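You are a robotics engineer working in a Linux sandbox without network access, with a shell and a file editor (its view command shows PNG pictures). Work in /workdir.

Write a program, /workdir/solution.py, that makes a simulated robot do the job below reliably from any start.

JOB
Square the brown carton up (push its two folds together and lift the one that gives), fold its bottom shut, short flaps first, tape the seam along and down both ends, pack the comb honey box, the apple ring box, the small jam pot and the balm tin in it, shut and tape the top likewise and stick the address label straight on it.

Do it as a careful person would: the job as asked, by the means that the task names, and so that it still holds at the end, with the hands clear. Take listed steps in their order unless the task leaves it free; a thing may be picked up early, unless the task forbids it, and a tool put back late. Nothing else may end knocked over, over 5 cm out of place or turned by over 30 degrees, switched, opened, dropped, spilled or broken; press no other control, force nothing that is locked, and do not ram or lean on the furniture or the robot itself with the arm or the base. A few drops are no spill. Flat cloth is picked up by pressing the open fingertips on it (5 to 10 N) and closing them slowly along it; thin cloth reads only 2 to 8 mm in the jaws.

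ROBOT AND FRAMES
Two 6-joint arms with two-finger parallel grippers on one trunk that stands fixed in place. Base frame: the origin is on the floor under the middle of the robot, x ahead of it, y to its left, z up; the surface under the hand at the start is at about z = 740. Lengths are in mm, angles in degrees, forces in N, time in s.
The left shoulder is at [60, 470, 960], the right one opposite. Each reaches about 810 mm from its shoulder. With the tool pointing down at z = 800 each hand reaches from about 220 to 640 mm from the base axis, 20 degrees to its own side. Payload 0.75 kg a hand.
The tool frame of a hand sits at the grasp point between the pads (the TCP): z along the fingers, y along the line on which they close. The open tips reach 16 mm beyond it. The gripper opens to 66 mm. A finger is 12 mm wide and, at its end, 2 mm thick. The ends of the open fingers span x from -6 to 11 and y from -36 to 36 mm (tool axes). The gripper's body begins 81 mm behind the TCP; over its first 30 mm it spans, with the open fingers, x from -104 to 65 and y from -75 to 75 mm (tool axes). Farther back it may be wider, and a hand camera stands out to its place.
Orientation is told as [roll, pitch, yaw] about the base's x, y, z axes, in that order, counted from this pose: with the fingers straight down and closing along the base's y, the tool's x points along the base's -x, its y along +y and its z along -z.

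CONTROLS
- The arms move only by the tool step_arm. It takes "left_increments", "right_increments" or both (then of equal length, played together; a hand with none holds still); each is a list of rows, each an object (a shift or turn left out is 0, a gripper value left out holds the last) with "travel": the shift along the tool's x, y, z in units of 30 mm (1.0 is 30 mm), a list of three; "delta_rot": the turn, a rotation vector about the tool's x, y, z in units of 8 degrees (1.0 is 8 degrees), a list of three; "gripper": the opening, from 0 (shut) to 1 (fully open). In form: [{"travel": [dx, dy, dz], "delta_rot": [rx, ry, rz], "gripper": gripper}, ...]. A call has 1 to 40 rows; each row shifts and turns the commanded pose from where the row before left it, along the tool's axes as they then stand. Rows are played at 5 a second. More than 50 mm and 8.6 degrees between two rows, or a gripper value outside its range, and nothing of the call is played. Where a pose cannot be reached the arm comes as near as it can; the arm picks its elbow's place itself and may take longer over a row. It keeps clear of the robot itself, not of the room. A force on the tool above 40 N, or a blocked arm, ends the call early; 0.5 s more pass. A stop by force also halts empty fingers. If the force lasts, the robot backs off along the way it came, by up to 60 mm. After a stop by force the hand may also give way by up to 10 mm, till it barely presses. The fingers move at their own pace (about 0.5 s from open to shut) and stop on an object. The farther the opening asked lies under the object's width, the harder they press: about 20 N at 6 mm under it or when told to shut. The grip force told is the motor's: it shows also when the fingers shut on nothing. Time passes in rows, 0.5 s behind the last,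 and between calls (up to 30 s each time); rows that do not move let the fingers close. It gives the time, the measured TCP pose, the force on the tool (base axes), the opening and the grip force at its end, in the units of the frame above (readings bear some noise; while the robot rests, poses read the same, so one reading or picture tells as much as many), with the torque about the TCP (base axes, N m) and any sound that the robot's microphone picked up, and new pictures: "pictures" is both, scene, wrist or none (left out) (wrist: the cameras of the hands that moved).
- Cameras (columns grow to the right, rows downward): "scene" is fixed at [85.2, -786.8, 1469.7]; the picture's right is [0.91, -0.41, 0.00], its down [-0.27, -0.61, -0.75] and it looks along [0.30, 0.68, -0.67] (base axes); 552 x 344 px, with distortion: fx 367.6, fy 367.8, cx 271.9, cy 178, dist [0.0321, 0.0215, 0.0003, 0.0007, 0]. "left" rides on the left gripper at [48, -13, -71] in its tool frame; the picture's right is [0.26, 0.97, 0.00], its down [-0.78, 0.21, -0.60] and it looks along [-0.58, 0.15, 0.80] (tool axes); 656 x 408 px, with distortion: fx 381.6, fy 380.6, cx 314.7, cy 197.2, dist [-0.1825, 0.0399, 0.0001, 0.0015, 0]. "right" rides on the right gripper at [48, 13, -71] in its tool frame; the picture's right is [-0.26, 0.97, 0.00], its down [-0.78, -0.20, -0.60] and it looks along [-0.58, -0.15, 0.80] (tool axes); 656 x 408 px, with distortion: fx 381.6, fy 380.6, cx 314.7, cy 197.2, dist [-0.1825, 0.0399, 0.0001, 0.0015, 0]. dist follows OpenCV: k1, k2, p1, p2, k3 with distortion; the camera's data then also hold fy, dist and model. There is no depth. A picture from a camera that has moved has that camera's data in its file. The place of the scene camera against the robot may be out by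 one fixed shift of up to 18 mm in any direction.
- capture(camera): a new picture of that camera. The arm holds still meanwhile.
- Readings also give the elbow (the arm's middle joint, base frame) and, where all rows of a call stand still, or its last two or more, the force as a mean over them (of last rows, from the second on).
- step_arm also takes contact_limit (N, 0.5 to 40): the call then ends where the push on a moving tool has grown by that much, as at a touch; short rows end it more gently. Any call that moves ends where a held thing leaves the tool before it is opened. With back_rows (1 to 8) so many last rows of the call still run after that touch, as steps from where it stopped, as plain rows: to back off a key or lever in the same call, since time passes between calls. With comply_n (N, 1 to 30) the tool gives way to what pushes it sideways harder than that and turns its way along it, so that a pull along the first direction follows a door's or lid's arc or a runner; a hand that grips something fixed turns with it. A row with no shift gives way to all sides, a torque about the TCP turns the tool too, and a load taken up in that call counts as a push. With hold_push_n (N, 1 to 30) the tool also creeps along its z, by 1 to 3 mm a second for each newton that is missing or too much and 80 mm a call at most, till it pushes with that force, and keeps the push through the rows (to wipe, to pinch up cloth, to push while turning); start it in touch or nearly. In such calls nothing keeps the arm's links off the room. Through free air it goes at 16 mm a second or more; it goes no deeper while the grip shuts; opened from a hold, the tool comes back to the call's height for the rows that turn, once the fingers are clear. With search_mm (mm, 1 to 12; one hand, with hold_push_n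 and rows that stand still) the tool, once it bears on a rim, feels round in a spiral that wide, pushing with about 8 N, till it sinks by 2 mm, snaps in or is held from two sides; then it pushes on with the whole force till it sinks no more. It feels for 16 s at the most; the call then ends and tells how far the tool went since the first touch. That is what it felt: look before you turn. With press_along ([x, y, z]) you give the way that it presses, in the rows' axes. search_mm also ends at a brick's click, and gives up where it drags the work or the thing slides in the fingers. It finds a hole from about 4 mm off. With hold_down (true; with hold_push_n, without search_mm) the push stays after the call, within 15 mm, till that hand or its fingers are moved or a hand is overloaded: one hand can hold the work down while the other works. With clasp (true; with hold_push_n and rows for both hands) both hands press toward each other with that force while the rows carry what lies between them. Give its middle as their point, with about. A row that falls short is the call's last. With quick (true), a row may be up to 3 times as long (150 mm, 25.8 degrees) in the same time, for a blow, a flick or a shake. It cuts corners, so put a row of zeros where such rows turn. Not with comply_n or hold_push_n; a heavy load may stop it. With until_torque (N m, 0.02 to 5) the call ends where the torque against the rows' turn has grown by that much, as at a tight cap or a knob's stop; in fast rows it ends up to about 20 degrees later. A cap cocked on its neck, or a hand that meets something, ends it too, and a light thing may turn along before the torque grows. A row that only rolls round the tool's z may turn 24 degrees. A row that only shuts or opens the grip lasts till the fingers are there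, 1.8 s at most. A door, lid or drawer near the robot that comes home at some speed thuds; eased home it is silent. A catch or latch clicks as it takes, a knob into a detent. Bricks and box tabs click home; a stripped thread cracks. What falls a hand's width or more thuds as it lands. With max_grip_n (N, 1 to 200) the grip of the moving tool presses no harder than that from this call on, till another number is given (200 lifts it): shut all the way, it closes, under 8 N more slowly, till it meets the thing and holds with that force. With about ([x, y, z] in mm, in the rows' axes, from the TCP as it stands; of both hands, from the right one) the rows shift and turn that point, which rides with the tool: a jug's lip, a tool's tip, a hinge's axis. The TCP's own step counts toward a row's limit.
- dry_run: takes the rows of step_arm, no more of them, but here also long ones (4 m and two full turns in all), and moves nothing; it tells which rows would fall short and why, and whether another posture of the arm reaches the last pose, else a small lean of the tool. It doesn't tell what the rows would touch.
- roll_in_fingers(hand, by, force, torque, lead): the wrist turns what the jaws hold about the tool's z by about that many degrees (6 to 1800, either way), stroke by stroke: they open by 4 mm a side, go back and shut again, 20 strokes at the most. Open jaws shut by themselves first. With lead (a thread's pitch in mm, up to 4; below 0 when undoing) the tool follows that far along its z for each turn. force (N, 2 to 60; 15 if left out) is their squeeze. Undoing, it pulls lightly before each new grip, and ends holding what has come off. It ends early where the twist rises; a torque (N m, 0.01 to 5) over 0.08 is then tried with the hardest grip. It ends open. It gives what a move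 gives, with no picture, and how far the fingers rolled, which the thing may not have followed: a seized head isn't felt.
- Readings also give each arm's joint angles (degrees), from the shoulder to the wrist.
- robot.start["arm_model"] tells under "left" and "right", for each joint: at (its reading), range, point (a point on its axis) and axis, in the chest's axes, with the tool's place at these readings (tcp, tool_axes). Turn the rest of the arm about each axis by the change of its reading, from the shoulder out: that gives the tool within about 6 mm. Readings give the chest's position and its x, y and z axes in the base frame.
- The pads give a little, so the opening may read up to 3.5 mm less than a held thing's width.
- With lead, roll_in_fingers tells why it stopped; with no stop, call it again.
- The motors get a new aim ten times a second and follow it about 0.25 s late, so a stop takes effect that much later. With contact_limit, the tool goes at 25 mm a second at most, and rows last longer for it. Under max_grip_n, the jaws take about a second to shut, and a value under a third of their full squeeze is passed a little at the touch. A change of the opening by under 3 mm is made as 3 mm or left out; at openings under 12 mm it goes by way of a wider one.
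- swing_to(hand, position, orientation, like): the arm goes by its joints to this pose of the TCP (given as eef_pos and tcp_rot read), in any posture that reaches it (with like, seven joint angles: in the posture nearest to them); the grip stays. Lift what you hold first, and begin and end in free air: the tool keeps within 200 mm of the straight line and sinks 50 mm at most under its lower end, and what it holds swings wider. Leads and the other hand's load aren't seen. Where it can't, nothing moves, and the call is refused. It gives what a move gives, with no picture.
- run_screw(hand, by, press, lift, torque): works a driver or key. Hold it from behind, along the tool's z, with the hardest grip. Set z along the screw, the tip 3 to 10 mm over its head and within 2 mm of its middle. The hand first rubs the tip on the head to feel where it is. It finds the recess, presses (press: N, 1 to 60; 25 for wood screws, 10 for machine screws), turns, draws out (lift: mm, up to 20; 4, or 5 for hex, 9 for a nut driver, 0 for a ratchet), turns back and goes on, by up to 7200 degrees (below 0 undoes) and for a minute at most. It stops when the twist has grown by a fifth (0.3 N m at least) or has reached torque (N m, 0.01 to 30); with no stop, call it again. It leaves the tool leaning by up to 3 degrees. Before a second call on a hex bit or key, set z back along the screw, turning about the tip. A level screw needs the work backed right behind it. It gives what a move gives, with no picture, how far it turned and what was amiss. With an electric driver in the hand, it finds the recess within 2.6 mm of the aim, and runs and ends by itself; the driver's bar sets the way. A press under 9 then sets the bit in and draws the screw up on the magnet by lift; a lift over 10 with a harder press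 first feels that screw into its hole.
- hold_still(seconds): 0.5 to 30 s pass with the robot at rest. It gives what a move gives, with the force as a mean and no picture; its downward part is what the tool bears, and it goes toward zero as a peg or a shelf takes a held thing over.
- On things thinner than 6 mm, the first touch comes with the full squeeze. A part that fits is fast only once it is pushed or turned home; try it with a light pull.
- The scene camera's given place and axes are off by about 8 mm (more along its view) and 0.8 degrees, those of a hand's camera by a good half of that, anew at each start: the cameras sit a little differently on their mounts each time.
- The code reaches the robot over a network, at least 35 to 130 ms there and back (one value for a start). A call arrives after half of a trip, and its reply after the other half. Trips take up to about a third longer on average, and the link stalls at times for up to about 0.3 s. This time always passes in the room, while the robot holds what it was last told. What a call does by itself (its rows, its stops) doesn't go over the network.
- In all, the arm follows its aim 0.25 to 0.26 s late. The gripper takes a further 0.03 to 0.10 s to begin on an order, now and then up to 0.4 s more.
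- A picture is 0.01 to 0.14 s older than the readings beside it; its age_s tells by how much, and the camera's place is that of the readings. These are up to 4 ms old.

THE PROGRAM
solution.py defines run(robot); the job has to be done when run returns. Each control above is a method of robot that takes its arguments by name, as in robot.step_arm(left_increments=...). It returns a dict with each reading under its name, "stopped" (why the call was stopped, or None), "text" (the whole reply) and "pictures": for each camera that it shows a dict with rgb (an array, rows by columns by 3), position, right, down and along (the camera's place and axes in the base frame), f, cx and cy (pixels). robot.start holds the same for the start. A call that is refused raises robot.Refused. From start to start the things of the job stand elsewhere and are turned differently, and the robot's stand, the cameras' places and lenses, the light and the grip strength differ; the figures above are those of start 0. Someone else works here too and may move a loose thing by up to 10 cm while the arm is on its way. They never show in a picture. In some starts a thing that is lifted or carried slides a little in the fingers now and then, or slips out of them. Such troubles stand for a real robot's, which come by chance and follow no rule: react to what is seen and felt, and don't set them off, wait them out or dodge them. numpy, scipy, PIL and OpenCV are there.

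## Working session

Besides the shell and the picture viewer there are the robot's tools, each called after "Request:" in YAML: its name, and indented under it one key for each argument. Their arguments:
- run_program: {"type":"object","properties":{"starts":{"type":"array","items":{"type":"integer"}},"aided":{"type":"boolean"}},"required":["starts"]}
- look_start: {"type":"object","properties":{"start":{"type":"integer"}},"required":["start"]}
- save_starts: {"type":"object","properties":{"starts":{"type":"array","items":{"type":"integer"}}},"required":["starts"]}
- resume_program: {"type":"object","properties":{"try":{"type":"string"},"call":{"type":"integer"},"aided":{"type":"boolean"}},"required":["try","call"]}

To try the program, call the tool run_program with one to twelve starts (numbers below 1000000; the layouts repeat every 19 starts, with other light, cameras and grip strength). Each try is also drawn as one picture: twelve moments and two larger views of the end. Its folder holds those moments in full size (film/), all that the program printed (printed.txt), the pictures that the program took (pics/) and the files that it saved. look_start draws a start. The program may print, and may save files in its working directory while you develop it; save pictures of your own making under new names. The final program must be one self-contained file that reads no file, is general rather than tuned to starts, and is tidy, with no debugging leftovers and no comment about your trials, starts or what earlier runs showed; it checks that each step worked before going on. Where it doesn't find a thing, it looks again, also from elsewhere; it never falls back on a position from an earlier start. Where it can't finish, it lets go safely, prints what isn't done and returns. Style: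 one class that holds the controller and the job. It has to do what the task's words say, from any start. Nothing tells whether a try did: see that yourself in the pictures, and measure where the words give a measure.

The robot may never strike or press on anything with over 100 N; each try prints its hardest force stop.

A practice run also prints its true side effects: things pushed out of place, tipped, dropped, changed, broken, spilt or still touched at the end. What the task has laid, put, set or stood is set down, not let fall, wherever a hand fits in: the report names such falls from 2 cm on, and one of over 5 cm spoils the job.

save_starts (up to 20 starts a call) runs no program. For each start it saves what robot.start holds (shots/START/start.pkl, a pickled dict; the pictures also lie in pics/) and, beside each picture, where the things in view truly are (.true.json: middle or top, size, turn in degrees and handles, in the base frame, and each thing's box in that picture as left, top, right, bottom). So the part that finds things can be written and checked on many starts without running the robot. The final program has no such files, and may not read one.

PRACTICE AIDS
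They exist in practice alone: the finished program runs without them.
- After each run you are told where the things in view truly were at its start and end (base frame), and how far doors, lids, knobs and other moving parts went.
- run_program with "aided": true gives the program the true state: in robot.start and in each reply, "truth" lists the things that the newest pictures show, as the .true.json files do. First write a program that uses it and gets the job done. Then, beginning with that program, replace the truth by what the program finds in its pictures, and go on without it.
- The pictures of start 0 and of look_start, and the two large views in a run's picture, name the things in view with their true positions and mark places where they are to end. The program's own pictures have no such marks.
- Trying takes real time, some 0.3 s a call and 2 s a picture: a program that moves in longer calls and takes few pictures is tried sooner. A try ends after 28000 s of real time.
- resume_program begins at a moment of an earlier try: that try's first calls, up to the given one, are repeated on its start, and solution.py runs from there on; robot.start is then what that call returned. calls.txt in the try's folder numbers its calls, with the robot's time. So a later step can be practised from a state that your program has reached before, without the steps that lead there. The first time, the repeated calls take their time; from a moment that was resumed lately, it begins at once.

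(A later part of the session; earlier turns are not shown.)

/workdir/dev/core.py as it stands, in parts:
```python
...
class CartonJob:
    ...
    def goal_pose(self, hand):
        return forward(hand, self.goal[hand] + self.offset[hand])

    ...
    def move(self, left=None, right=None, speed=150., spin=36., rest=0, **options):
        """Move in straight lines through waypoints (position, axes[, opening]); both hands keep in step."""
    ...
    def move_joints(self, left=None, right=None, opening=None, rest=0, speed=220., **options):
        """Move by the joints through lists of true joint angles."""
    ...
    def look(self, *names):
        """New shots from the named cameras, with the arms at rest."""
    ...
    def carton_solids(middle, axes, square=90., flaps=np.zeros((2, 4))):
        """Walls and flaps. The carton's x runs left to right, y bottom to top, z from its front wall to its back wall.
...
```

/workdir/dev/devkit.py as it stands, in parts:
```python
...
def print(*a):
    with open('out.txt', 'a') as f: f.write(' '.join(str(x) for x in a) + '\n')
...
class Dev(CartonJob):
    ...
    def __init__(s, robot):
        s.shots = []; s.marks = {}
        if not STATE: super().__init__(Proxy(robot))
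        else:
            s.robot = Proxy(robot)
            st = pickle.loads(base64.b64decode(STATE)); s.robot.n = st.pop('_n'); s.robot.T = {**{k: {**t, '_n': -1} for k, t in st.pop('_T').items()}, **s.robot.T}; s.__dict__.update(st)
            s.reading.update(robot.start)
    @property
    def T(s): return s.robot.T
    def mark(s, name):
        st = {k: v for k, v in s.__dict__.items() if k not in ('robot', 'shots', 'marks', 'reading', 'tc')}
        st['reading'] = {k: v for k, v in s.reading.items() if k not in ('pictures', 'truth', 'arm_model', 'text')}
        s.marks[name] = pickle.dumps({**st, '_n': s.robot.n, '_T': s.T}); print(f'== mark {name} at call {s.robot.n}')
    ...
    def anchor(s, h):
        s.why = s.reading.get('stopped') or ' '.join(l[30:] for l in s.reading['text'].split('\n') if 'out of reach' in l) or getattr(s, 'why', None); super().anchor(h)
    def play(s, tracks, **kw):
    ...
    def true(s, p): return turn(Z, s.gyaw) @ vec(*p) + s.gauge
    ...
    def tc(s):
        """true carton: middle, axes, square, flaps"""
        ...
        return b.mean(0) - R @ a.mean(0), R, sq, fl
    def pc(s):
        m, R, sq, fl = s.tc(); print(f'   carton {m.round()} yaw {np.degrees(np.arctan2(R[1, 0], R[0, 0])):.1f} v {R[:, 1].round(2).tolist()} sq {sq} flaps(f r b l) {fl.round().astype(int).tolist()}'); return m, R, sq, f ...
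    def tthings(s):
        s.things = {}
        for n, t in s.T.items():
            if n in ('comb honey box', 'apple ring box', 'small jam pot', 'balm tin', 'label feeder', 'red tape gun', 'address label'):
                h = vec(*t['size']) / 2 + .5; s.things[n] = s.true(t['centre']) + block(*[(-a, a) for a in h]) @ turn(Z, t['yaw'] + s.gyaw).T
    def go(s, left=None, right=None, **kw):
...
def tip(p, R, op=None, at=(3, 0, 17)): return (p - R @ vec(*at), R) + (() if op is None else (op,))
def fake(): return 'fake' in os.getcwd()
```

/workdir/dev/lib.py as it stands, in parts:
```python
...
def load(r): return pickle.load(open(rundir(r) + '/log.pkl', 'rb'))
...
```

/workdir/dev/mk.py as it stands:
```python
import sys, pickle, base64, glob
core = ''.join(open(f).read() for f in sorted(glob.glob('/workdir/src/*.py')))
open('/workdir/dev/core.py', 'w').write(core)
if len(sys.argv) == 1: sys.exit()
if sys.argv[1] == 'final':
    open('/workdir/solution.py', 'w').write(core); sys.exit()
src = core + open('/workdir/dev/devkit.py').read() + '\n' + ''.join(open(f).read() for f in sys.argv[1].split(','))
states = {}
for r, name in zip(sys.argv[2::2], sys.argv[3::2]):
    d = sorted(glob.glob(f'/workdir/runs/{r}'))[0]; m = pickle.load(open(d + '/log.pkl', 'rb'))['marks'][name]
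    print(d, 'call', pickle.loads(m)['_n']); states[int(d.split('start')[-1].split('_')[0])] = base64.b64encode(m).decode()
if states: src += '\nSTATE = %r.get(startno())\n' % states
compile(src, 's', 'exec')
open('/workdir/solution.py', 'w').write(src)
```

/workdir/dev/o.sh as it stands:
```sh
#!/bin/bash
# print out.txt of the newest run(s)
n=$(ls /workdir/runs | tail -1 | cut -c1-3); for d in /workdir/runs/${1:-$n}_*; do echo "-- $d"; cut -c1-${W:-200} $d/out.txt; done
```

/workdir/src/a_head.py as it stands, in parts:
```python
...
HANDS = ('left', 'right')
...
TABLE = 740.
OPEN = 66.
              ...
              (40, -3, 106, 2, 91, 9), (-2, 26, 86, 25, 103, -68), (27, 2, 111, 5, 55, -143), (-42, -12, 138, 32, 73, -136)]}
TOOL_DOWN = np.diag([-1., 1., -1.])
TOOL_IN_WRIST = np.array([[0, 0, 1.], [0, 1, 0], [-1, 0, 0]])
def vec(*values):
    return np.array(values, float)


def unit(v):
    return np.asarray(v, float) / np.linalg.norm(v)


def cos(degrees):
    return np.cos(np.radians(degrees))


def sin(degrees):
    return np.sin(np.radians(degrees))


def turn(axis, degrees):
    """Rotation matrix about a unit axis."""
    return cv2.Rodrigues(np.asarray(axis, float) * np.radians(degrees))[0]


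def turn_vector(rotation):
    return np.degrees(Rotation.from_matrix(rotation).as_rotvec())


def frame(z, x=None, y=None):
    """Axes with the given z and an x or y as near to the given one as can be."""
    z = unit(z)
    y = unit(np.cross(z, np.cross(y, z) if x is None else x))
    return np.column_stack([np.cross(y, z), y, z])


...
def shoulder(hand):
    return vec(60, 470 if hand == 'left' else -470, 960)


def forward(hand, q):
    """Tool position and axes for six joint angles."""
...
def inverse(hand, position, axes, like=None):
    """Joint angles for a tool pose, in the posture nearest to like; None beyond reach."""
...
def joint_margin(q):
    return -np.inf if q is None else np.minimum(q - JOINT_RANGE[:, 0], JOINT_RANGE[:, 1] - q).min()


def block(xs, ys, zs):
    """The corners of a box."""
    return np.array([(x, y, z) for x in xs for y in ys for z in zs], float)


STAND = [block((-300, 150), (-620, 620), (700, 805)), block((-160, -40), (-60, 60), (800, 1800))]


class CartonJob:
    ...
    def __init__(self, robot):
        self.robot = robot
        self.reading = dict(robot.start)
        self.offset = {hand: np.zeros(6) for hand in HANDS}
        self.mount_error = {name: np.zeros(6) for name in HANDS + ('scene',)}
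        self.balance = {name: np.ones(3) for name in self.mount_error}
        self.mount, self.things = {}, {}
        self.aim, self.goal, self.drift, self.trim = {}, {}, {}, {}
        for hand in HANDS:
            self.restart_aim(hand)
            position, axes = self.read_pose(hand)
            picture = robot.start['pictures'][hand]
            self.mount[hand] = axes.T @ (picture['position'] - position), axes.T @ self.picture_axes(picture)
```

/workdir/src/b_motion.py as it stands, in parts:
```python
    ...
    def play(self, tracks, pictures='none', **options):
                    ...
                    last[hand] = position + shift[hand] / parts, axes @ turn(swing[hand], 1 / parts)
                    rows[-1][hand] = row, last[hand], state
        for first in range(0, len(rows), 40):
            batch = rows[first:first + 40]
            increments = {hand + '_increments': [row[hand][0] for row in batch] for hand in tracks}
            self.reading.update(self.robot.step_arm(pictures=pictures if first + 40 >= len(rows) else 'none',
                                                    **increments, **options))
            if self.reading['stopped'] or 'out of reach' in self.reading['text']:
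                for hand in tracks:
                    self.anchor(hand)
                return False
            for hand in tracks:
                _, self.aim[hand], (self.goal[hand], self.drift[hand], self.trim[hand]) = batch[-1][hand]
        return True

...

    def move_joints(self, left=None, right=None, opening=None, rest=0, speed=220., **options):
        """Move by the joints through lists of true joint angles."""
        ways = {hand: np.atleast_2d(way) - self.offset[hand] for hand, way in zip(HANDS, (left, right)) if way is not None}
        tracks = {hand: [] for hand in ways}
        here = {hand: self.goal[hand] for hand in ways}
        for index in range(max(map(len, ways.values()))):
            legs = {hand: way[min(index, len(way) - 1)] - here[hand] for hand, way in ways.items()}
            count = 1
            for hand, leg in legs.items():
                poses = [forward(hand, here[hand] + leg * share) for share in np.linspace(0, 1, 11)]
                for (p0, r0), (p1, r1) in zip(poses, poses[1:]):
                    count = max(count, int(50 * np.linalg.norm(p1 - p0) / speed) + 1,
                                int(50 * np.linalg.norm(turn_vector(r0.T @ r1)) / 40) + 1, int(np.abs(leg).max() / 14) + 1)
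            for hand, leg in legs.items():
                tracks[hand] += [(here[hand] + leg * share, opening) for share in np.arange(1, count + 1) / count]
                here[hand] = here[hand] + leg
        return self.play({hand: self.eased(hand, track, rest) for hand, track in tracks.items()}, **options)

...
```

View /workdir/v/m.png

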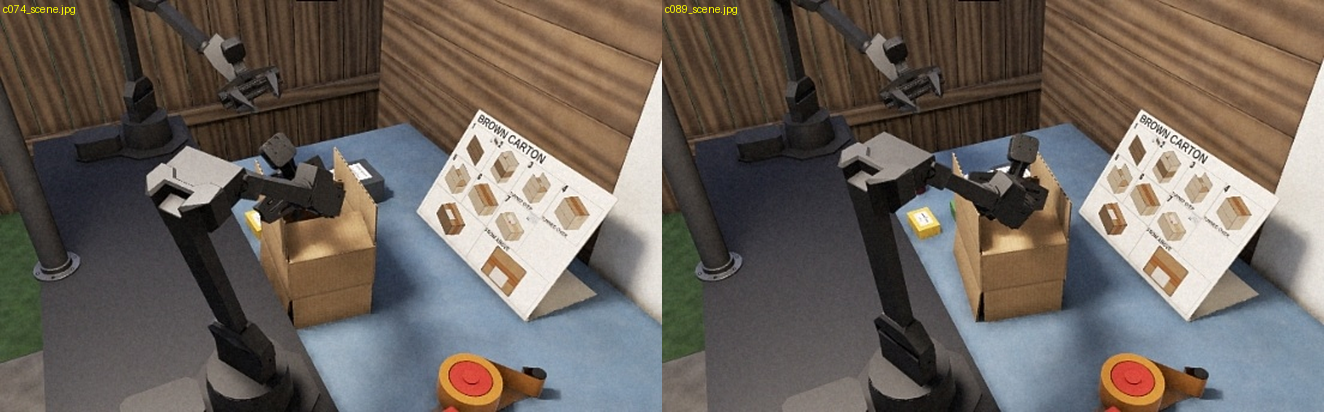

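```bash
cd /workdir && cat > src/e_room.py <<'EOF'

    # ---------------------------------------------------------------- keeping clear of things

    def arm_balls(self, hand, q, opening):
        """Balls (x, y, z, radius) that cover an arm: its fingers (the first eight), the rest of it, and its load."""
        position, axes = forward(hand, q)
        balls = [(3, side * (opening / 2 + out), z, radius) for side in (-1, 1)
                 for out, z, radius in ((2, 11, 7), (5, -8, 12), (11, -32, 19), (12, -60, 22))]
        balls = np.array(balls + GRIPPER_BALLS + self.load[hand], float)
        balls[:, :3] = position + balls[:, :3] @ axes.T
        elbow = shoulder(hand) + turn(Z, (-1 if hand == 'left' else 1) * q[0]) @ turn(Y, q[1]) @ vec(59.5, 0, 300)
        forearm = np.linspace(position - 200 * axes[:, 2], elbow, 6)[1:]
        return np.vstack([balls[:16], np.column_stack([forearm, np.full(5, 40.)]), balls[16:]])

    @staticmethod
    def boxes(solids):
        """Middles, axes and half sizes of boxes that are given by their corners."""
        solids = np.array(solids).reshape(-1, 8, 3)
        edges = (solids[:, [4, 2, 1]] - solids[:, :1]).transpose(0, 2, 1)
        sizes = np.linalg.norm(edges, axis=1)
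        return solids.mean(axis=1), edges / sizes[:, None], sizes / 2

    @staticmethod
    def gap(balls, boxes):
        """The least distance between balls and boxes."""
        middles, axes, halves = boxes
        beyond = np.abs((balls[None, :, :3] - middles[:, None]) @ axes) - halves[:, None]
        return (np.linalg.norm(np.maximum(beyond, 0), axis=2) + np.minimum(beyond.max(axis=2), 0) - balls[:, 3]).min(initial=np.inf)

    def obstacles(self, *leave_out):
        return self.boxes([solid for name, solids in self.things.items() if name not in leave_out for solid in solids])

    def room(self, q, balls, obstacles, other=None):
        """The least room, in mm or degrees, to the joints' ends, the robot's stand, the table, things and the other arm."""
        least = min(joint_margin(q) - 3, q[2] - 22, q[4] - 10, self.gap(balls, self.stand) - 38, self.gap(balls, obstacles),
                    (balls[8:21, 2] - balls[8:21, 3]).min() - TABLE - 5)
        if other is not None:
            apart = np.linalg.norm(balls[:, None, :3] - other[None, :, :3], axis=2) - balls[:, 3:] - other[:, 3]
            least = min(least, apart.min() - 20)
        return least

    def leeway(self, left=None, right=None, touch=()):
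        """The least room along poses (position, axes[, opening]). The fingers and their load may touch the named things."""
        ways = {hand: way if isinstance(way, list) else [way] for hand, way in zip(HANDS, (left, right)) if way is not None}
        others, touched = self.obstacles(*touch), self.obstacles(*(set(self.things) - set(touch)))
        least, before = np.inf, {}
        for index in range(max(map(len, ways.values()))):
            other = None
            for hand, way in ways.items():
                position, axes, opening = (*way[min(index, len(way) - 1)], None)[:3]
                q = inverse(hand, position, axes)
                if q is None or np.abs(q - before.get(hand, q)).max() > 100:
                    return -1000. + index
                balls = self.arm_balls(hand, q, self.opening(hand) if opening is None else opening)
                least = min(least, self.room(q, balls, others, other), self.gap(balls[8:21], touched))
                before[hand], other = q, balls
        return least

    def travel(self, hand, position, axes, opening=None, **options):
        """Take an arm through free air to a pose, by the shortest of many ways that keeps clear of everything."""
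        start, goal = self.goal[hand] + self.offset[hand], inverse(hand, position, axes)
        if joint_margin(goal) < 0:
            raise RuntimeError(f'the {hand} arm cannot reach {position.round()}')
        width = max(self.opening(hand), opening or 0)
        partner = HANDS[hand == 'left']
        other = self.arm_balls(partner, self.goal[partner] + self.offset[partner], self.opening(partner))
        obstacles, legs = self.obstacles(), {}

        def room(q):
            balls = self.arm_balls(hand, q, width)
            return min(self.room(q, balls, obstacles, other), (balls[:, 2] - balls[:, 3]).min() - TABLE)

        def leg(a, b):
            key = a.tobytes(), b.tobytes()
            if key not in legs:
                steps = np.linspace(a, b, int(np.abs((b - a) * JOINT_WEIGHT).max() / 2.5) + 3)
                legs[key] = min(room(q) - min(12, ends + 1.5 * min(np.abs(q - start).max(), np.abs(q - goal).max())) for q in steps)
            return legs[key]

        def detours(q):
            place, turned = forward(hand, q)
            home = unit((shoulder(hand) - place) * (1, 1, 0))
            shifts = [Z * 50, Z * 120, Z * 190, -60 * turned[:, 2], Z * 90 - 70 * turned[:, 2], Z * 70 + home * 90, Z * 150 + home * 130]
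            return [[]] + [[q] for q in (inverse(hand, place + shift, turned) for shift in shifts) if joint_margin(q) > 3]

        ends = min(room(start), room(goal)) - 2
        ways = [[start, *first, *middle, *last, goal] for first in detours(start) for last in detours(goal)
                for middle in ([], [vec(*REST[hand])], [np.r_[REST[hand][:3], (start + goal)[3:] / 2]])]
        ways.sort(key=lambda way: np.abs(np.diff(way, axis=0) * JOINT_WEIGHT).sum() + 5 * len(way))
        for shortfall in (0, -6):
            for way in ways:
                if all(leg(a, b) >= shortfall for a, b in zip(way, way[1:])):
                    return self.move_joints(**{hand: way[1:]}, opening=opening, **options)
        raise RuntimeError(f'the {hand} arm finds no free way to {position.round()}')

    def park(self, *hands):
        for hand in hands:
            self.travel(hand, *forward(hand, REST[hand]))
EOF
python3 - <<'EOF'
s=open('/workdir/src/a_head.py').read()
s=s.replace("TOOL_DOWN = np.diag","""REST = {'left': (45, -5, 90, 0, 80, 0), 'right': (20, -12, 92, 0, 85, 0)}
JOINT_WEIGHT = np.array([1, 1, .8, .4, .5, .25])
GRIPPER_BALLS = [(0, -54, -94, 25), (0, 54, -94, 25), (0, 0, -105, 34), (40, 0, -95, 28), (-80, 0, -106, 29),
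                 (-42, 0, -118, 26), (0, 0, -150, 38), (0, 0, -200, 42)]
TOOL_DOWN = np.diag""",1)
s=s.replace("""STAND = [block((-300, 150), (-620, 620), (700, 805)), block((-160, -40), (-60, 60), (800, 1800))]
""","""def tip(point, axes, opening=None, at=(3, 0, 17)):
    \"\"\"The pose that puts a spot of the tool, by default the fingers' ends, at a point.\"\"\"
    return point - axes @ vec(*at), axes, opening
""")
s=s.replace("        self.mount, self.things = {}, {}\n","""        self.stand = self.boxes([block((-300, 150), (-620, 620), (700, 805)), block((-160, -40), (-60, 60), (800, 1800))])
        self.load = {hand: [] for hand in HANDS}
        self.mount, self.things = {}, {}
""")
open('/workdir/src/a_head.py','w').write(s)
s=open('/workdir/dev/devkit.py').read()
s=re.sub(r"def tip\(.*\n","",s) if (re:=__import__('re')) else s
s=s.replace("            s.reading.update(robot.start)\n","""            s.reading.update(robot.start); s.__dict__.setdefault('load', {h: [] for h in HANDS})
            s.stand = s.boxes([block((-300, 150), (-620, 620), (700, 805)), block((-160, -40), (-60, 60), (800, 1800))]); s.tthings()
""")
s=s.replace("'red tape gun', 'address label'):","'red tape gun', 'address label', 'leaflet') and 'size' in t:")
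s=s.replace("s.things[n] = s.true(t['centre']) + block(*[(-a, a) for a in h]) @ turn(Z, t['yaw'] + s.gyaw).T","""s.things[n] = [s.true(t['centre']) + block(*[(-a, a) for a in h]) @ turn(Z, t['yaw'] + s.gyaw).T]
                if n == 'leaflet': s.things[n] = [s.true(t['centre']) + block((-210, 210), (-20, 0), (-160, 165)) @ (turn(Z, t['yaw'] + s.gyaw) @ turn(X, -33)).T]
        s.things['carton'] = s.carton_solids(*s.tc())""")
s=s.replace("    def pc(s):\n        m, R, sq, fl = s.tc();","    def pc(s):\n        m, R, sq, fl = s.tc(); s.things['carton'] = s.carton_solids(m, R, sq, fl);")
open('/workdir/dev/devkit.py','w').write(s)
EOF
cd dev && cat > e15.py <<'EOF'
def shortp(m, u, sg, phi, press, op=60):
    h = m + sg * 122 * u + Z * 47; i = -sg * u; pitch = np.interp(phi, [50, 90], [-5, 33])
    back = np.interp(phi, [30, 55], [27, 0]); rho = np.interp(phi, [55, 85], [85, 55])
    z = turn(Z, -22 if sg < 0 else 0) @ i * cos(pitch) - Z * sin(pitch); slope = np.interp(phi, [45, 55], [16, 90 - phi]); Rt = frame(z, x=i * sin(slope) - Z * cos(slope))
    return tip(h + rho * (i * sin(phi) + Z * cos(phi)) + 2 * (Z * sin(phi) - i * cos(phi)) - Z * press, Rt, op, (8 + back * .203, 0, 17 - back))
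def fold(hinge, i, heading, phi, press=0, pitch1=40):
    k = np.clip((phi - 50) / 35, 0, 1); n = Z * cos(22) - i * sin(22)
    d = unit(heading - Z * (heading @ n) / n[2]); R0 = frame(d, x=-n) @ turn(Y, 11.5)
    R1 = frame(heading * cos(pitch1) - Z * sin(pitch1), x=-Z); Rt = R0 @ turn(turn_vector(R0.T @ R1), k)
    back = np.interp(phi, [40, 60], [22, 0]); rho = np.interp(phi, [50, 75], [85, 65])
    return tip(hinge + rho * (i * sin(phi) + Z * cos(phi)) + 2 * (Z * sin(phi) - i * cos(phi)) - Z * press, Rt, 0, (8 + back * .203, 0, 17 - back))
def shorts(s):
    s.look('left', 'right', 'scene'); m, R, sq, fl = s.pc(); u, w = R[:, 0], R[:, 2]; s.quiet = True; s.show = 'Cb'
    def both(*a): return shortp(m, u, -1, *a), shortp(m, u, 1, *a)
    for h, p in zip(HANDS, both(0, -35)): s.travel(h, *p)
    s.move(*both(0, -5)); s.move(*[list(x) for x in zip(*[both(p, np.interp(p, [40, 60], [7, 4])) for p in (0, 8, 16, 25, 40, 50, 60, 75, 90)])], speed=50, pictures='both')
    s.move(None, [shortp(m, u, 1, p, 0) for p in (75, 60, 45)] + [shortp(m, u, 1, 40, -50)], pictures='both'); s.pc(); s.mark('half')
def hold(s):
    m, R, sq, fl = s.pc(); u, w = R[:, 0], R[:, 2]; top = m + Z * 49
    if fake(): s.things['carton'] = s.carton_solids(m, R, 90, np.array([[0, 45, 0, 90], [0] * 4]))
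    def H(uu, h, tilt, lam=12):
        Rt = frame(-Z * cos(lam) + w * sin(lam), x=-w); Rt = turn(w, -tilt if np.cross(w, Z) @ u > 0 else tilt) @ Rt
        Rt = turn(np.cross(Z, u), tilt) @ frame(-Z * cos(lam) + w * sin(lam), x=-w)
        return tip(top + u * uu + w * 0 + Z * h, Rt, 66, (3, 34 * np.sign(Rt[:, 1] @ u), 17))
    print('tilt', H(0, 0, 15)[1][:, 2] @ u, [round(s.leeway(s.goal_pose('left'), H(*a), touch=['carton'])) for a in ((74, 70, 15), (52, -12, 15), (22, -15, 15), (22, -22, 15))])
    s.travel('right', *H(74, 90, 15)); s.move(None, H(74, 60, 15)); s.move(None, [H(64, 35, 15), H(54, 5, 15), H(52, -12, 15)], speed=50, pictures='both')
    s.move(None, H(36, -14, 15), speed=30, pictures='both'); s.move(None, [H(24, -18, 15), H(24, -26, 15)], speed=30, pictures='both')
    s.move([shortp(m, u, -1, 90, -25)], speed=50, pictures='both'); s.move((s.goal_pose('left')[0] - u * 70 + Z * 20, None)); s.pc(); s.mark('held')
    F = lambda *a: fold(m + 87 * w + Z * 51 - u * 95, -w, turn(Z, -22) @ u, *a)
    s.travel('left', *F(0, -35)); s.move(F(0, -5))
    for phi in (8, 20, 35, 48): s.move(F(phi, 8), speed=40, pictures='both')
    s.move(None, [H(24, 30, 15), (H(24, 150, 15)[0] - w * 20 + u * 40, H(24, 150, 15)[1])], speed=60, pictures='both')
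    s.move([F(x, 6) for x in (60, 75, 90)], speed=40, pictures='both'); s.mark('back')
def exp(s):
    shorts(s); hold(s)
EOF
python3 mk.py e15.py 019_start24 square && time python3 fake.py 019_start24 52
```

```text
/workdir/runs/019_start24 call 52
   carton [ 343. -191.  876.] yaw -66.4 v [-0.0, -0.0, -1.0] sq 83.3 flaps(f r b l) [[-1, 0, -1, 0], [1, 1, 0, 0]]
   carton [ 343. -191.  876.] yaw -66.4 v [-0.0, -0.0, -1.0] sq 83.3 flaps(f r b l) [[-1, 0, -1, 0], [1, 1, 0, 0]]
== mark half at call 58
   carton [ 343. -191.  876.] yaw -66.4 v [-0.0, -0.0, -1.0] sq 83.3 flaps(f r b l) [[-1, 0, -1, 0], [1, 1, 0, 0]]
tilt -0.2556595778885941 [-13, -13, -13, -13]
   carton [ 343. -191.  876.] yaw -66.4 v [-0.0, -0.0, -1.0] sq 83.3 flaps(f r b l) [[-1, 0, -1, 0], [1, 1, 0, 0]]
== mark held at call 65
== mark back at call 73

real	0m0.855s
user	0m0.965s
sys	0m0.081s
```

```bash
cd /workdir/dev && cat >> devkit.py <<'EOF'
def why(s, **poses):
    o = {}; B = []
    for h, p in poses.items():
        q = inverse(h, *p[:2])
        if q is None: o[h] = None; continue
        b = s.arm_balls(h, q, (p[2] if len(p) > 2 and p[2] is not None else s.opening(h))); B.append(b)
        o[h] = dict(q=q.round().astype(int).tolist(), stand=round(s.gap(b, s.stand) - 38), **{k: (round(s.gap(b[:8], s.boxes(v))), round(s.gap(b[8:], s.boxes(v)))) for k, v in s.things.items() if s.gap(b, s.boxes(v)) < 30})
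    if len(B) == 2: d = np.linalg.norm(B[0][:, None, :3] - B[1][None, :, :3], axis=2) - B[0][:, 3:] - B[1][:, 3]; o['apart'] = round(d.min()), tuple(int(x) for x in np.unravel_index(d.argmin(), d.shape))
    print(o)
EOF
sed -i "s/^    print('tilt'.*/    why(s, left=s.goal_pose('left'), right=H(22, -22, 15))/; s/^    s.travel('left', \*F(0, -35))/    why(s, left=F(48, 8), right=H(22, -22, 15)); s.travel('left', *F(0, -35))/" e15.py && python3 mk.py e15.py 019_start24 square && python3 fake.py 019_start24 52 | grep left
```

```text
/workdir/runs/019_start24 call 52
{'left': {'q': [59, 35, 80, 66, 27, -81], 'stand': 136, 'carton': (-4, -13)}, 'right': {'q': [40, 3, 114, 14, 47, 10], 'stand': 168, 'carton': (-10, -5)}, 'apart': (21, (4, 4))}
{'left': {'q': [52, 34, 93, 123, 51, -118], 'stand': 162, 'carton': (-16, 32)}, 'right': {'q': [40, 3, 114, 14, 47, 10], 'stand': 168, 'carton': (43, -2)}, 'apart': (33, (0, 6))}
```

```bash
cd /workdir/dev && sed -i 's/\[50, 90\], \[-5, 33\]/[50, 90], [-5, 42]/; s/pitch1=40/pitch1=44/' e15.py && python3 mk.py e15.py 019_start24 square && python3 fake.py 019_start24 52 | grep -v "carton \["
```

```text
/workdir/runs/019_start24 call 52
== mark half at call 58
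{'left': {'q': [60, 36, 72, 39, 34, -54], 'stand': 138, 'carton': (-3, -18)}, 'right': {'q': [40, 3, 114, 14, 47, 10], 'stand': 168, 'carton': (-10, -5)}, 'apart': (20, (4, 4))}
== mark held at call 65
{'left': {'q': [52, 34, 93, 123, 51, -118], 'stand': 162, 'carton': (-16, 32)}, 'right': {'q': [40, 3, 114, 14, 47, 10], 'stand': 168, 'carton': (43, -2)}, 'apart': (33, (0, 6))}
== mark back at call 73
```

Request:
resume_program:
  try: "019_start24"
  call: 52
  aided: true

```text
start 24: the program ran to its end; ended at 195 s after 24 calls; force stops 3, the hardest at 40 N; side effects: parcel left bottom is still touched; picture: runs/022_start24/film.png
truly, at the start (base frame, mm): brown carton middle [358.0, -145.0, 742.0], turned -90.0 degrees; comb honey box middle [253.0, 70.0, 755.0], turned -87.0 degrees; brown carton inside top [313.0, -145.0, 828.0], turned -90.0 degrees; apple ring box middle [380.0, 79.0, 758.0], turned 174.0 degrees; small jam pot middle [292.0, 238.0, 759.0], turned 8.0 degrees; balm tin middle [435.0, 207.0, 753.0], turned -171.0 degrees; address label middle [503.0, 100.0, 815.0], turned -90.0 degrees; label feeder middle [529.0, 100.0, 777.0], turned -90.0 degrees; brown carton left bottom flap middle [268.0, -110.0, 749.0], turned to 0.0 degrees (shut 90.0, open 0.0); brown carton left wall middle [358.0, -110.0, 749.0], turned to 2.0 degrees (shut 90.0, open 0.0); brown carton front bottom flap middle [264.0, -145.0, 742.0], turned to 0.0 degrees (shut 90.0, open 0.0); brown carton back bottom flap middle [264.0, -315.0, 752.0], turned to 0.0 degrees (shut 90.0, open 0.0); brown carton back wall middle [358.0, -315.0, 752.0], turned to 178.0 degrees (shut 90.0, open 0.0); brown carton left top flap middle [448.0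, -110.0, 749.0], turned to 0.0 degrees (shut 90.0, open 0.0); brown carton front top flap middle [452.0, -145.0, 742.0], turned to 0.0 degrees (shut 90.0, open 0.0); brown carton right bottom flap middle [268.0, -350.0, 745.0], turned to -0.0 degrees (shut 90.0, open 0.0)
truly, at the end (base frame, mm): brown carton middle [251.0, -164.0, 876.0], turned -76.0 degrees; comb honey box middle [253.0, 70.0, 755.0], turned -87.0 degrees; brown carton inside top [336.0, -143.0, 921.0], turned -76.0 degrees; apple ring box middle [380.0, 79.0, 758.0], turned 174.0 degrees; small jam pot middle [292.0, 238.0, 759.0], turned 8.0 degrees; balm tin middle [435.0, 207.0, 753.0], turned -171.0 degrees; address label middle [503.0, 100.0, 815.0], turned -90.0 degrees; brown carton left bottom flap middle [316.0, -66.0, 942.0], turned to 64.5 degrees (shut 90.0, open 0.0); brown carton left wall middle [308.0, -28.0, 876.0], turned to 87.7 degrees (shut 90.0, open 0.0); brown carton back bottom flap middle [421.0, -129.0, 970.0], turned to 1.2 degrees (shut 90.0, open 0.0); brown carton front bottom flap middle [250.0, -164.0, 970.0], turned to -1.4 degrees (shut 90.0, open 0.0); brown carton back wall middle [422.0, -129.0, 876.0], turned to 92.3 degrees (shut 90.0, open 0.0); brown carton right bottom flap middle [360.0, -239.0, 958.0], turned to 36.5 degrees (shut 90.0, open 0.0); brown carton left top flap middle [308.0, -28.0, 787.0], turned to -0.2 degrees (shut 90.0, open 0.0); brown carton back top flap middle [422.0, -129.0, 783.0], turned to -0.5 degrees (shut 90.0, open 0.0); brown carton front top flap middle [253.0, -163.0, 783.0], turned to 1.4 degrees (shut 90.0, open 0.0)
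truly, parts that move: brown carton left bottom flap turns from 90 (shut) to 0 (open) degrees: 0 at the start, 0 to 96.7 on the way, 64.5 at the end; brown carton left wall turns from 90 (shut) to 0 (open) degrees: 2 at the start, 2 to 88.4 on the way, 87.7 at the end; brown carton front bottom flap turns from 90 (shut) to 0 (open) degrees: 0 at the start, -3.2 to 0 on the way, -1.4 at the end; brown carton back bottom flap turns from 90 (shut) to 0 (open) degrees: 0 at the start, -1.4 to 1.4 on the way, 1.2 at the end; brown carton back wall turns from 90 (shut) to 0 (open) degrees: 178 at the start, 91.5 to 178 on the way, 92.3 at the end; brown carton left top flap turns from 90 (shut) to 0 (open) degrees: 0 at the start, -0.2 to 0 on the way, -0.2 at the end; brown carton front top flap turns from 90 (shut) to 0 (open) degrees: 0 at the start, -4.7 to 2.9 on the way, 1.4 at the end; brown carton right bottom flap turns from 90 (shut) to 0 (open) degrees: -0 at the start, -0 to 66.2 on the way, 36.5 at the end
```

```bash
cd /workdir && dev/o.sh | grep -v "^{"
```

```text
-- /workdir/runs/022_start24
#53 135s L[223 -135 1038] e[-1 0 1] F[2 -15 2] g50 R[411 -132 1051] e[0 0 1] F[3 2 -2] g50
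   carton [ 344. -191.  876.] yaw -66.2 v [0.0, -0.0, -1.0] sq 83.3 flaps(f r b l) [[-1, 0, -1, 0], [1, 1, 0, 0]]
#57 152s L[320 -125 954] e[3 -3 16] F[-2 5 6] g59 R[377 -256 950] e[3 3 11] F[0 -2 7] g59 C[334 -146 876] y-72 t0 W87 b[l76 r60 f-3 b-1]
#58 155s R[373 -256 1049] e[1 0 -2] F[-2 1 -6] g60 C[329 -140 876] y-71 t0 W88 b[l82 r32 f-1 b-1]
   carton [ 329. -140.  876.] yaw -70.7 v [0.0, -0.0, -1.0] sq 88.5 flaps(f r b l) [[-1, 32, -1, 82], [0, 1, 0, 0]]
== mark half at call 58
   carton [ 329. -140.  876.] yaw -70.7 v [0.0, -0.0, -1.0] sq 88.5 flaps(f r b l) [[-1, 32, -1, 82], [0, 1, 0, 0]]
#62 166s R[346 -155 992] e[0 0 0] F[0 0 2] g66 C[338 -138 876] y-71 t0 W88 b[l87 r60 f-1 b-1] STOP stopped in row 11 (right hand): the force on the tool passed its limit at 40 N (the readings are from
#64 170s R[349 -152 989] e[0 0 1] F[-1 -1 0] g66 C[343 -137 876] y-73 t0 W88 b[l90 r62 f-1 b-1] STOP stopped in row 10 (right hand): the force on the tool passed its limit at 40 N (the readings are fr
#66 173s R[353 -151 982] e[0 0 0] F[0 0 1] g65 C[349 -138 876] y-76 t0 W88 b[l96 r66 f-1 b-1] STOP stopped in row 10 (right hand): the force on the tool passed its limit at 40 N (the readings are from
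#67 176s L[327 -59 968] e[19 10 0] F[4 -9 -2] g60 C[349 -137 876] y-77 t0 W88 b[l63 r66 f-1 b-1]
   carton [ 349. -137.  876.] yaw -76.6 v [0.0, -0.0, -1.0] sq 87.6 flaps(f r b l) [[-1, 66, -1, 55], [-1, 1, 2, 0]]
== mark held at call 68
#71 183s L[401 -15 1027] e[27 15 12] F[7 -1 12] g0 C[348 -138 876] y-77 t0 W87 b[l55 r64 f-1 b-0]
#72 185s L[376 -25 1024] e[18 11 13] F[5 -3 0] g0 C[336 -147 876] y-76 t0 W88 b[l55 r54 f-1 b1]
#73 186s L[357 -32 1010] e[18 11 9] F[6 -5 0] g0 C[336 -146 876] y-76 t0 W88 b[l55 r54 f-1 b1]
#74 188s L[344 -27 994] e[19 11 6] F[4 -6 0] g0 C[336 -146 876] y-76 t0 W88 b[l55 r54 f-1 b1]
#75 192s R[322 -181 1100] e[0 -1 -1] F[-1 1 -6] g66 C[337 -147 876] y-76 t0 W88 b[l55 r36 f-1 b1]
#76 195s L[340 -27 946] e[21 9 6] F[-5 8 6] g0 C[338 -147 876] y-76 t0 W88 b[l64 r36 f-1 b1]
== mark back at call 76
```

```bash
cd /workdir && python3 - <<'EOF'
s=open('/workdir/src/b_motion.py').read()
s=s.replace("""                for hand in tracks:
                    self.anchor(hand)
                return False""","""                for hand in HANDS if self.reading['stopped'] else tracks:
                    self.anchor(hand)
                return False""")
s=s.replace("""    def move_joints(""","""    def move_both(self, pairs, **options):
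        return self.move(*map(list, zip(*pairs)), **options)

    def shift(self, hand, by, opening=None, **options):
        return self.move(**{hand: (self.goal_pose(hand)[0] + by, None, opening)}, **options)

    def grip(self, hand, opening, **options):
        return self.play({hand: [(self.goal[hand], opening)] * 5}, **options)

    def move_joints(""")
open('/workdir/src/b_motion.py','w').write(s)
s=open('/workdir/src/a_head.py').read()
s=s.replace("def tip(point","""def blend(first, second, share):
    \"\"\"Axes that lie part of the way between two others.\"\"\"
    return first @ turn(turn_vector(first.T @ second), share)


def ski(point, normal, heading, opening, overlap):
    \"\"\"The pose that lays the fingers' flat side on a point, facing against normal, with the ends overlap past it.\"\"\"
    along = heading - Z * (heading @ normal) / normal[2]
    return tip(point, frame(along, x=-normal) @ turn(Y, 11.5), opening, (8 + .2 * overlap, 0, 17 - overlap))


def tip(point""")
open('/workdir/src/a_head.py','w').write(s)
EOF
cat > src/g_stand.py <<'EOF'

    # ---------------------------------------------------------------- standing the carton up

    def note_carton(self, middle, axes, square, flaps):
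        self.carton = SimpleNamespace(middle=middle, axes=axes, square=square, flaps=np.array(flaps, float))
        self.things['carton'] = self.carton_solids(middle, axes, square, self.carton.flaps)

    def carton_frame(self):
        """The standing carton's middle and its directions to the right and away from the robot."""
        return self.carton.middle, self.carton.axes[:, 0], self.carton.axes[:, 2]

    def stand_up(self, place, yaw):
        """Take the lying tube by its upper bottom flap and set it down bottom up, still holding that flap."""
        middle, axes, square = self.carton.middle, self.carton.axes, self.carton.square
        standing = turn(Z, yaw) @ turn(X, -90)
        pinch = vec(0, -115, 85 * sin(square) + 2)
        corners = block((-120, 0, 120), (-136, 0, 136), (-1, 1))
        corners = corners * (1, 1, 0) + corners[:, 2:] * vec(85 * cos(square), 0, 85 * sin(square)) - pinch
        start = middle + axes @ pinch
        end = vec(*place, TABLE + 136) + standing @ (vec(0, -115, 87) + X * (35 - 85 * cos(square)) * 0)

        def way(pitch, swing):
            grasp = frame(turn(Z, swing) @ Y, x=turn(Z, swing) @ X)
            tilted = axes @ turn(X, -pitch)
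            poses = [(start - 70 * (tilted @ grasp)[:, 2], tilted @ grasp, OPEN), (start, tilted @ grasp, OPEN)]
            for share in np.linspace(0, 1, 7):
                turned = blend(tilted, standing, share)
                position = start + (end - start) * share ** 2
                position[2] = TABLE + 25 * np.sqrt(share) - (corners @ turned.T)[:, 2].min()
                poses.append((position, turned @ grasp, 0))
            return poses + [(end, standing @ grasp, 0)]

        ways = [way(pitch, swing) for pitch in (15, 22, 30, 38) for swing in (15, 30, 0, -15)]
        poses = max(ways, key=lambda poses: min(15, self.leeway(None, poses[:2], ['carton']), self.leeway(None, poses, ['carton']) + 1000 * 0))
        self.travel('right', *poses[0])
        self.move(right=poses[1], speed=70)
        self.grip('right', 0)
        self.move(right=poses[2:-1], speed=90, spin=25)
        self.move(right=poses[-1], speed=35, rest=2)
EOF
cd dev && cat >> devkit.py <<'EOF'
def locate(s, *a, **k):
    s.look('left', 'right', 'scene')
    if fake() and hasattr(s, 'carton'): return
    m, R, sq, fl = s.tc()
    if abs(R[2, 1]) > .8:
        u = R[:, 0] * (1 if R[1, 0] < 0 else -1); order = [0, 1, 2, 3]
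        if R[1, 0] > 0: fl = fl[:, [2, 3, 0, 1]]
        if R[2, 1] > 0: fl = fl[::-1][:, [2, 1, 0, 3]]; sq = 180 - sq
        u = unit(u * (1, 1, 0)); R = np.column_stack([u, -Z, np.cross(Z, u)])
    s.note_carton(m, R, sq, fl); print(f'   carton {m.round()} yaw {np.degrees(np.arctan2(R[1, 0], R[0, 0])):.1f} sq {sq} flaps(f r b l) {fl.round().astype(int).tolist()}')
Dev.locate = locate
EOF
```

```text
(no output)
```

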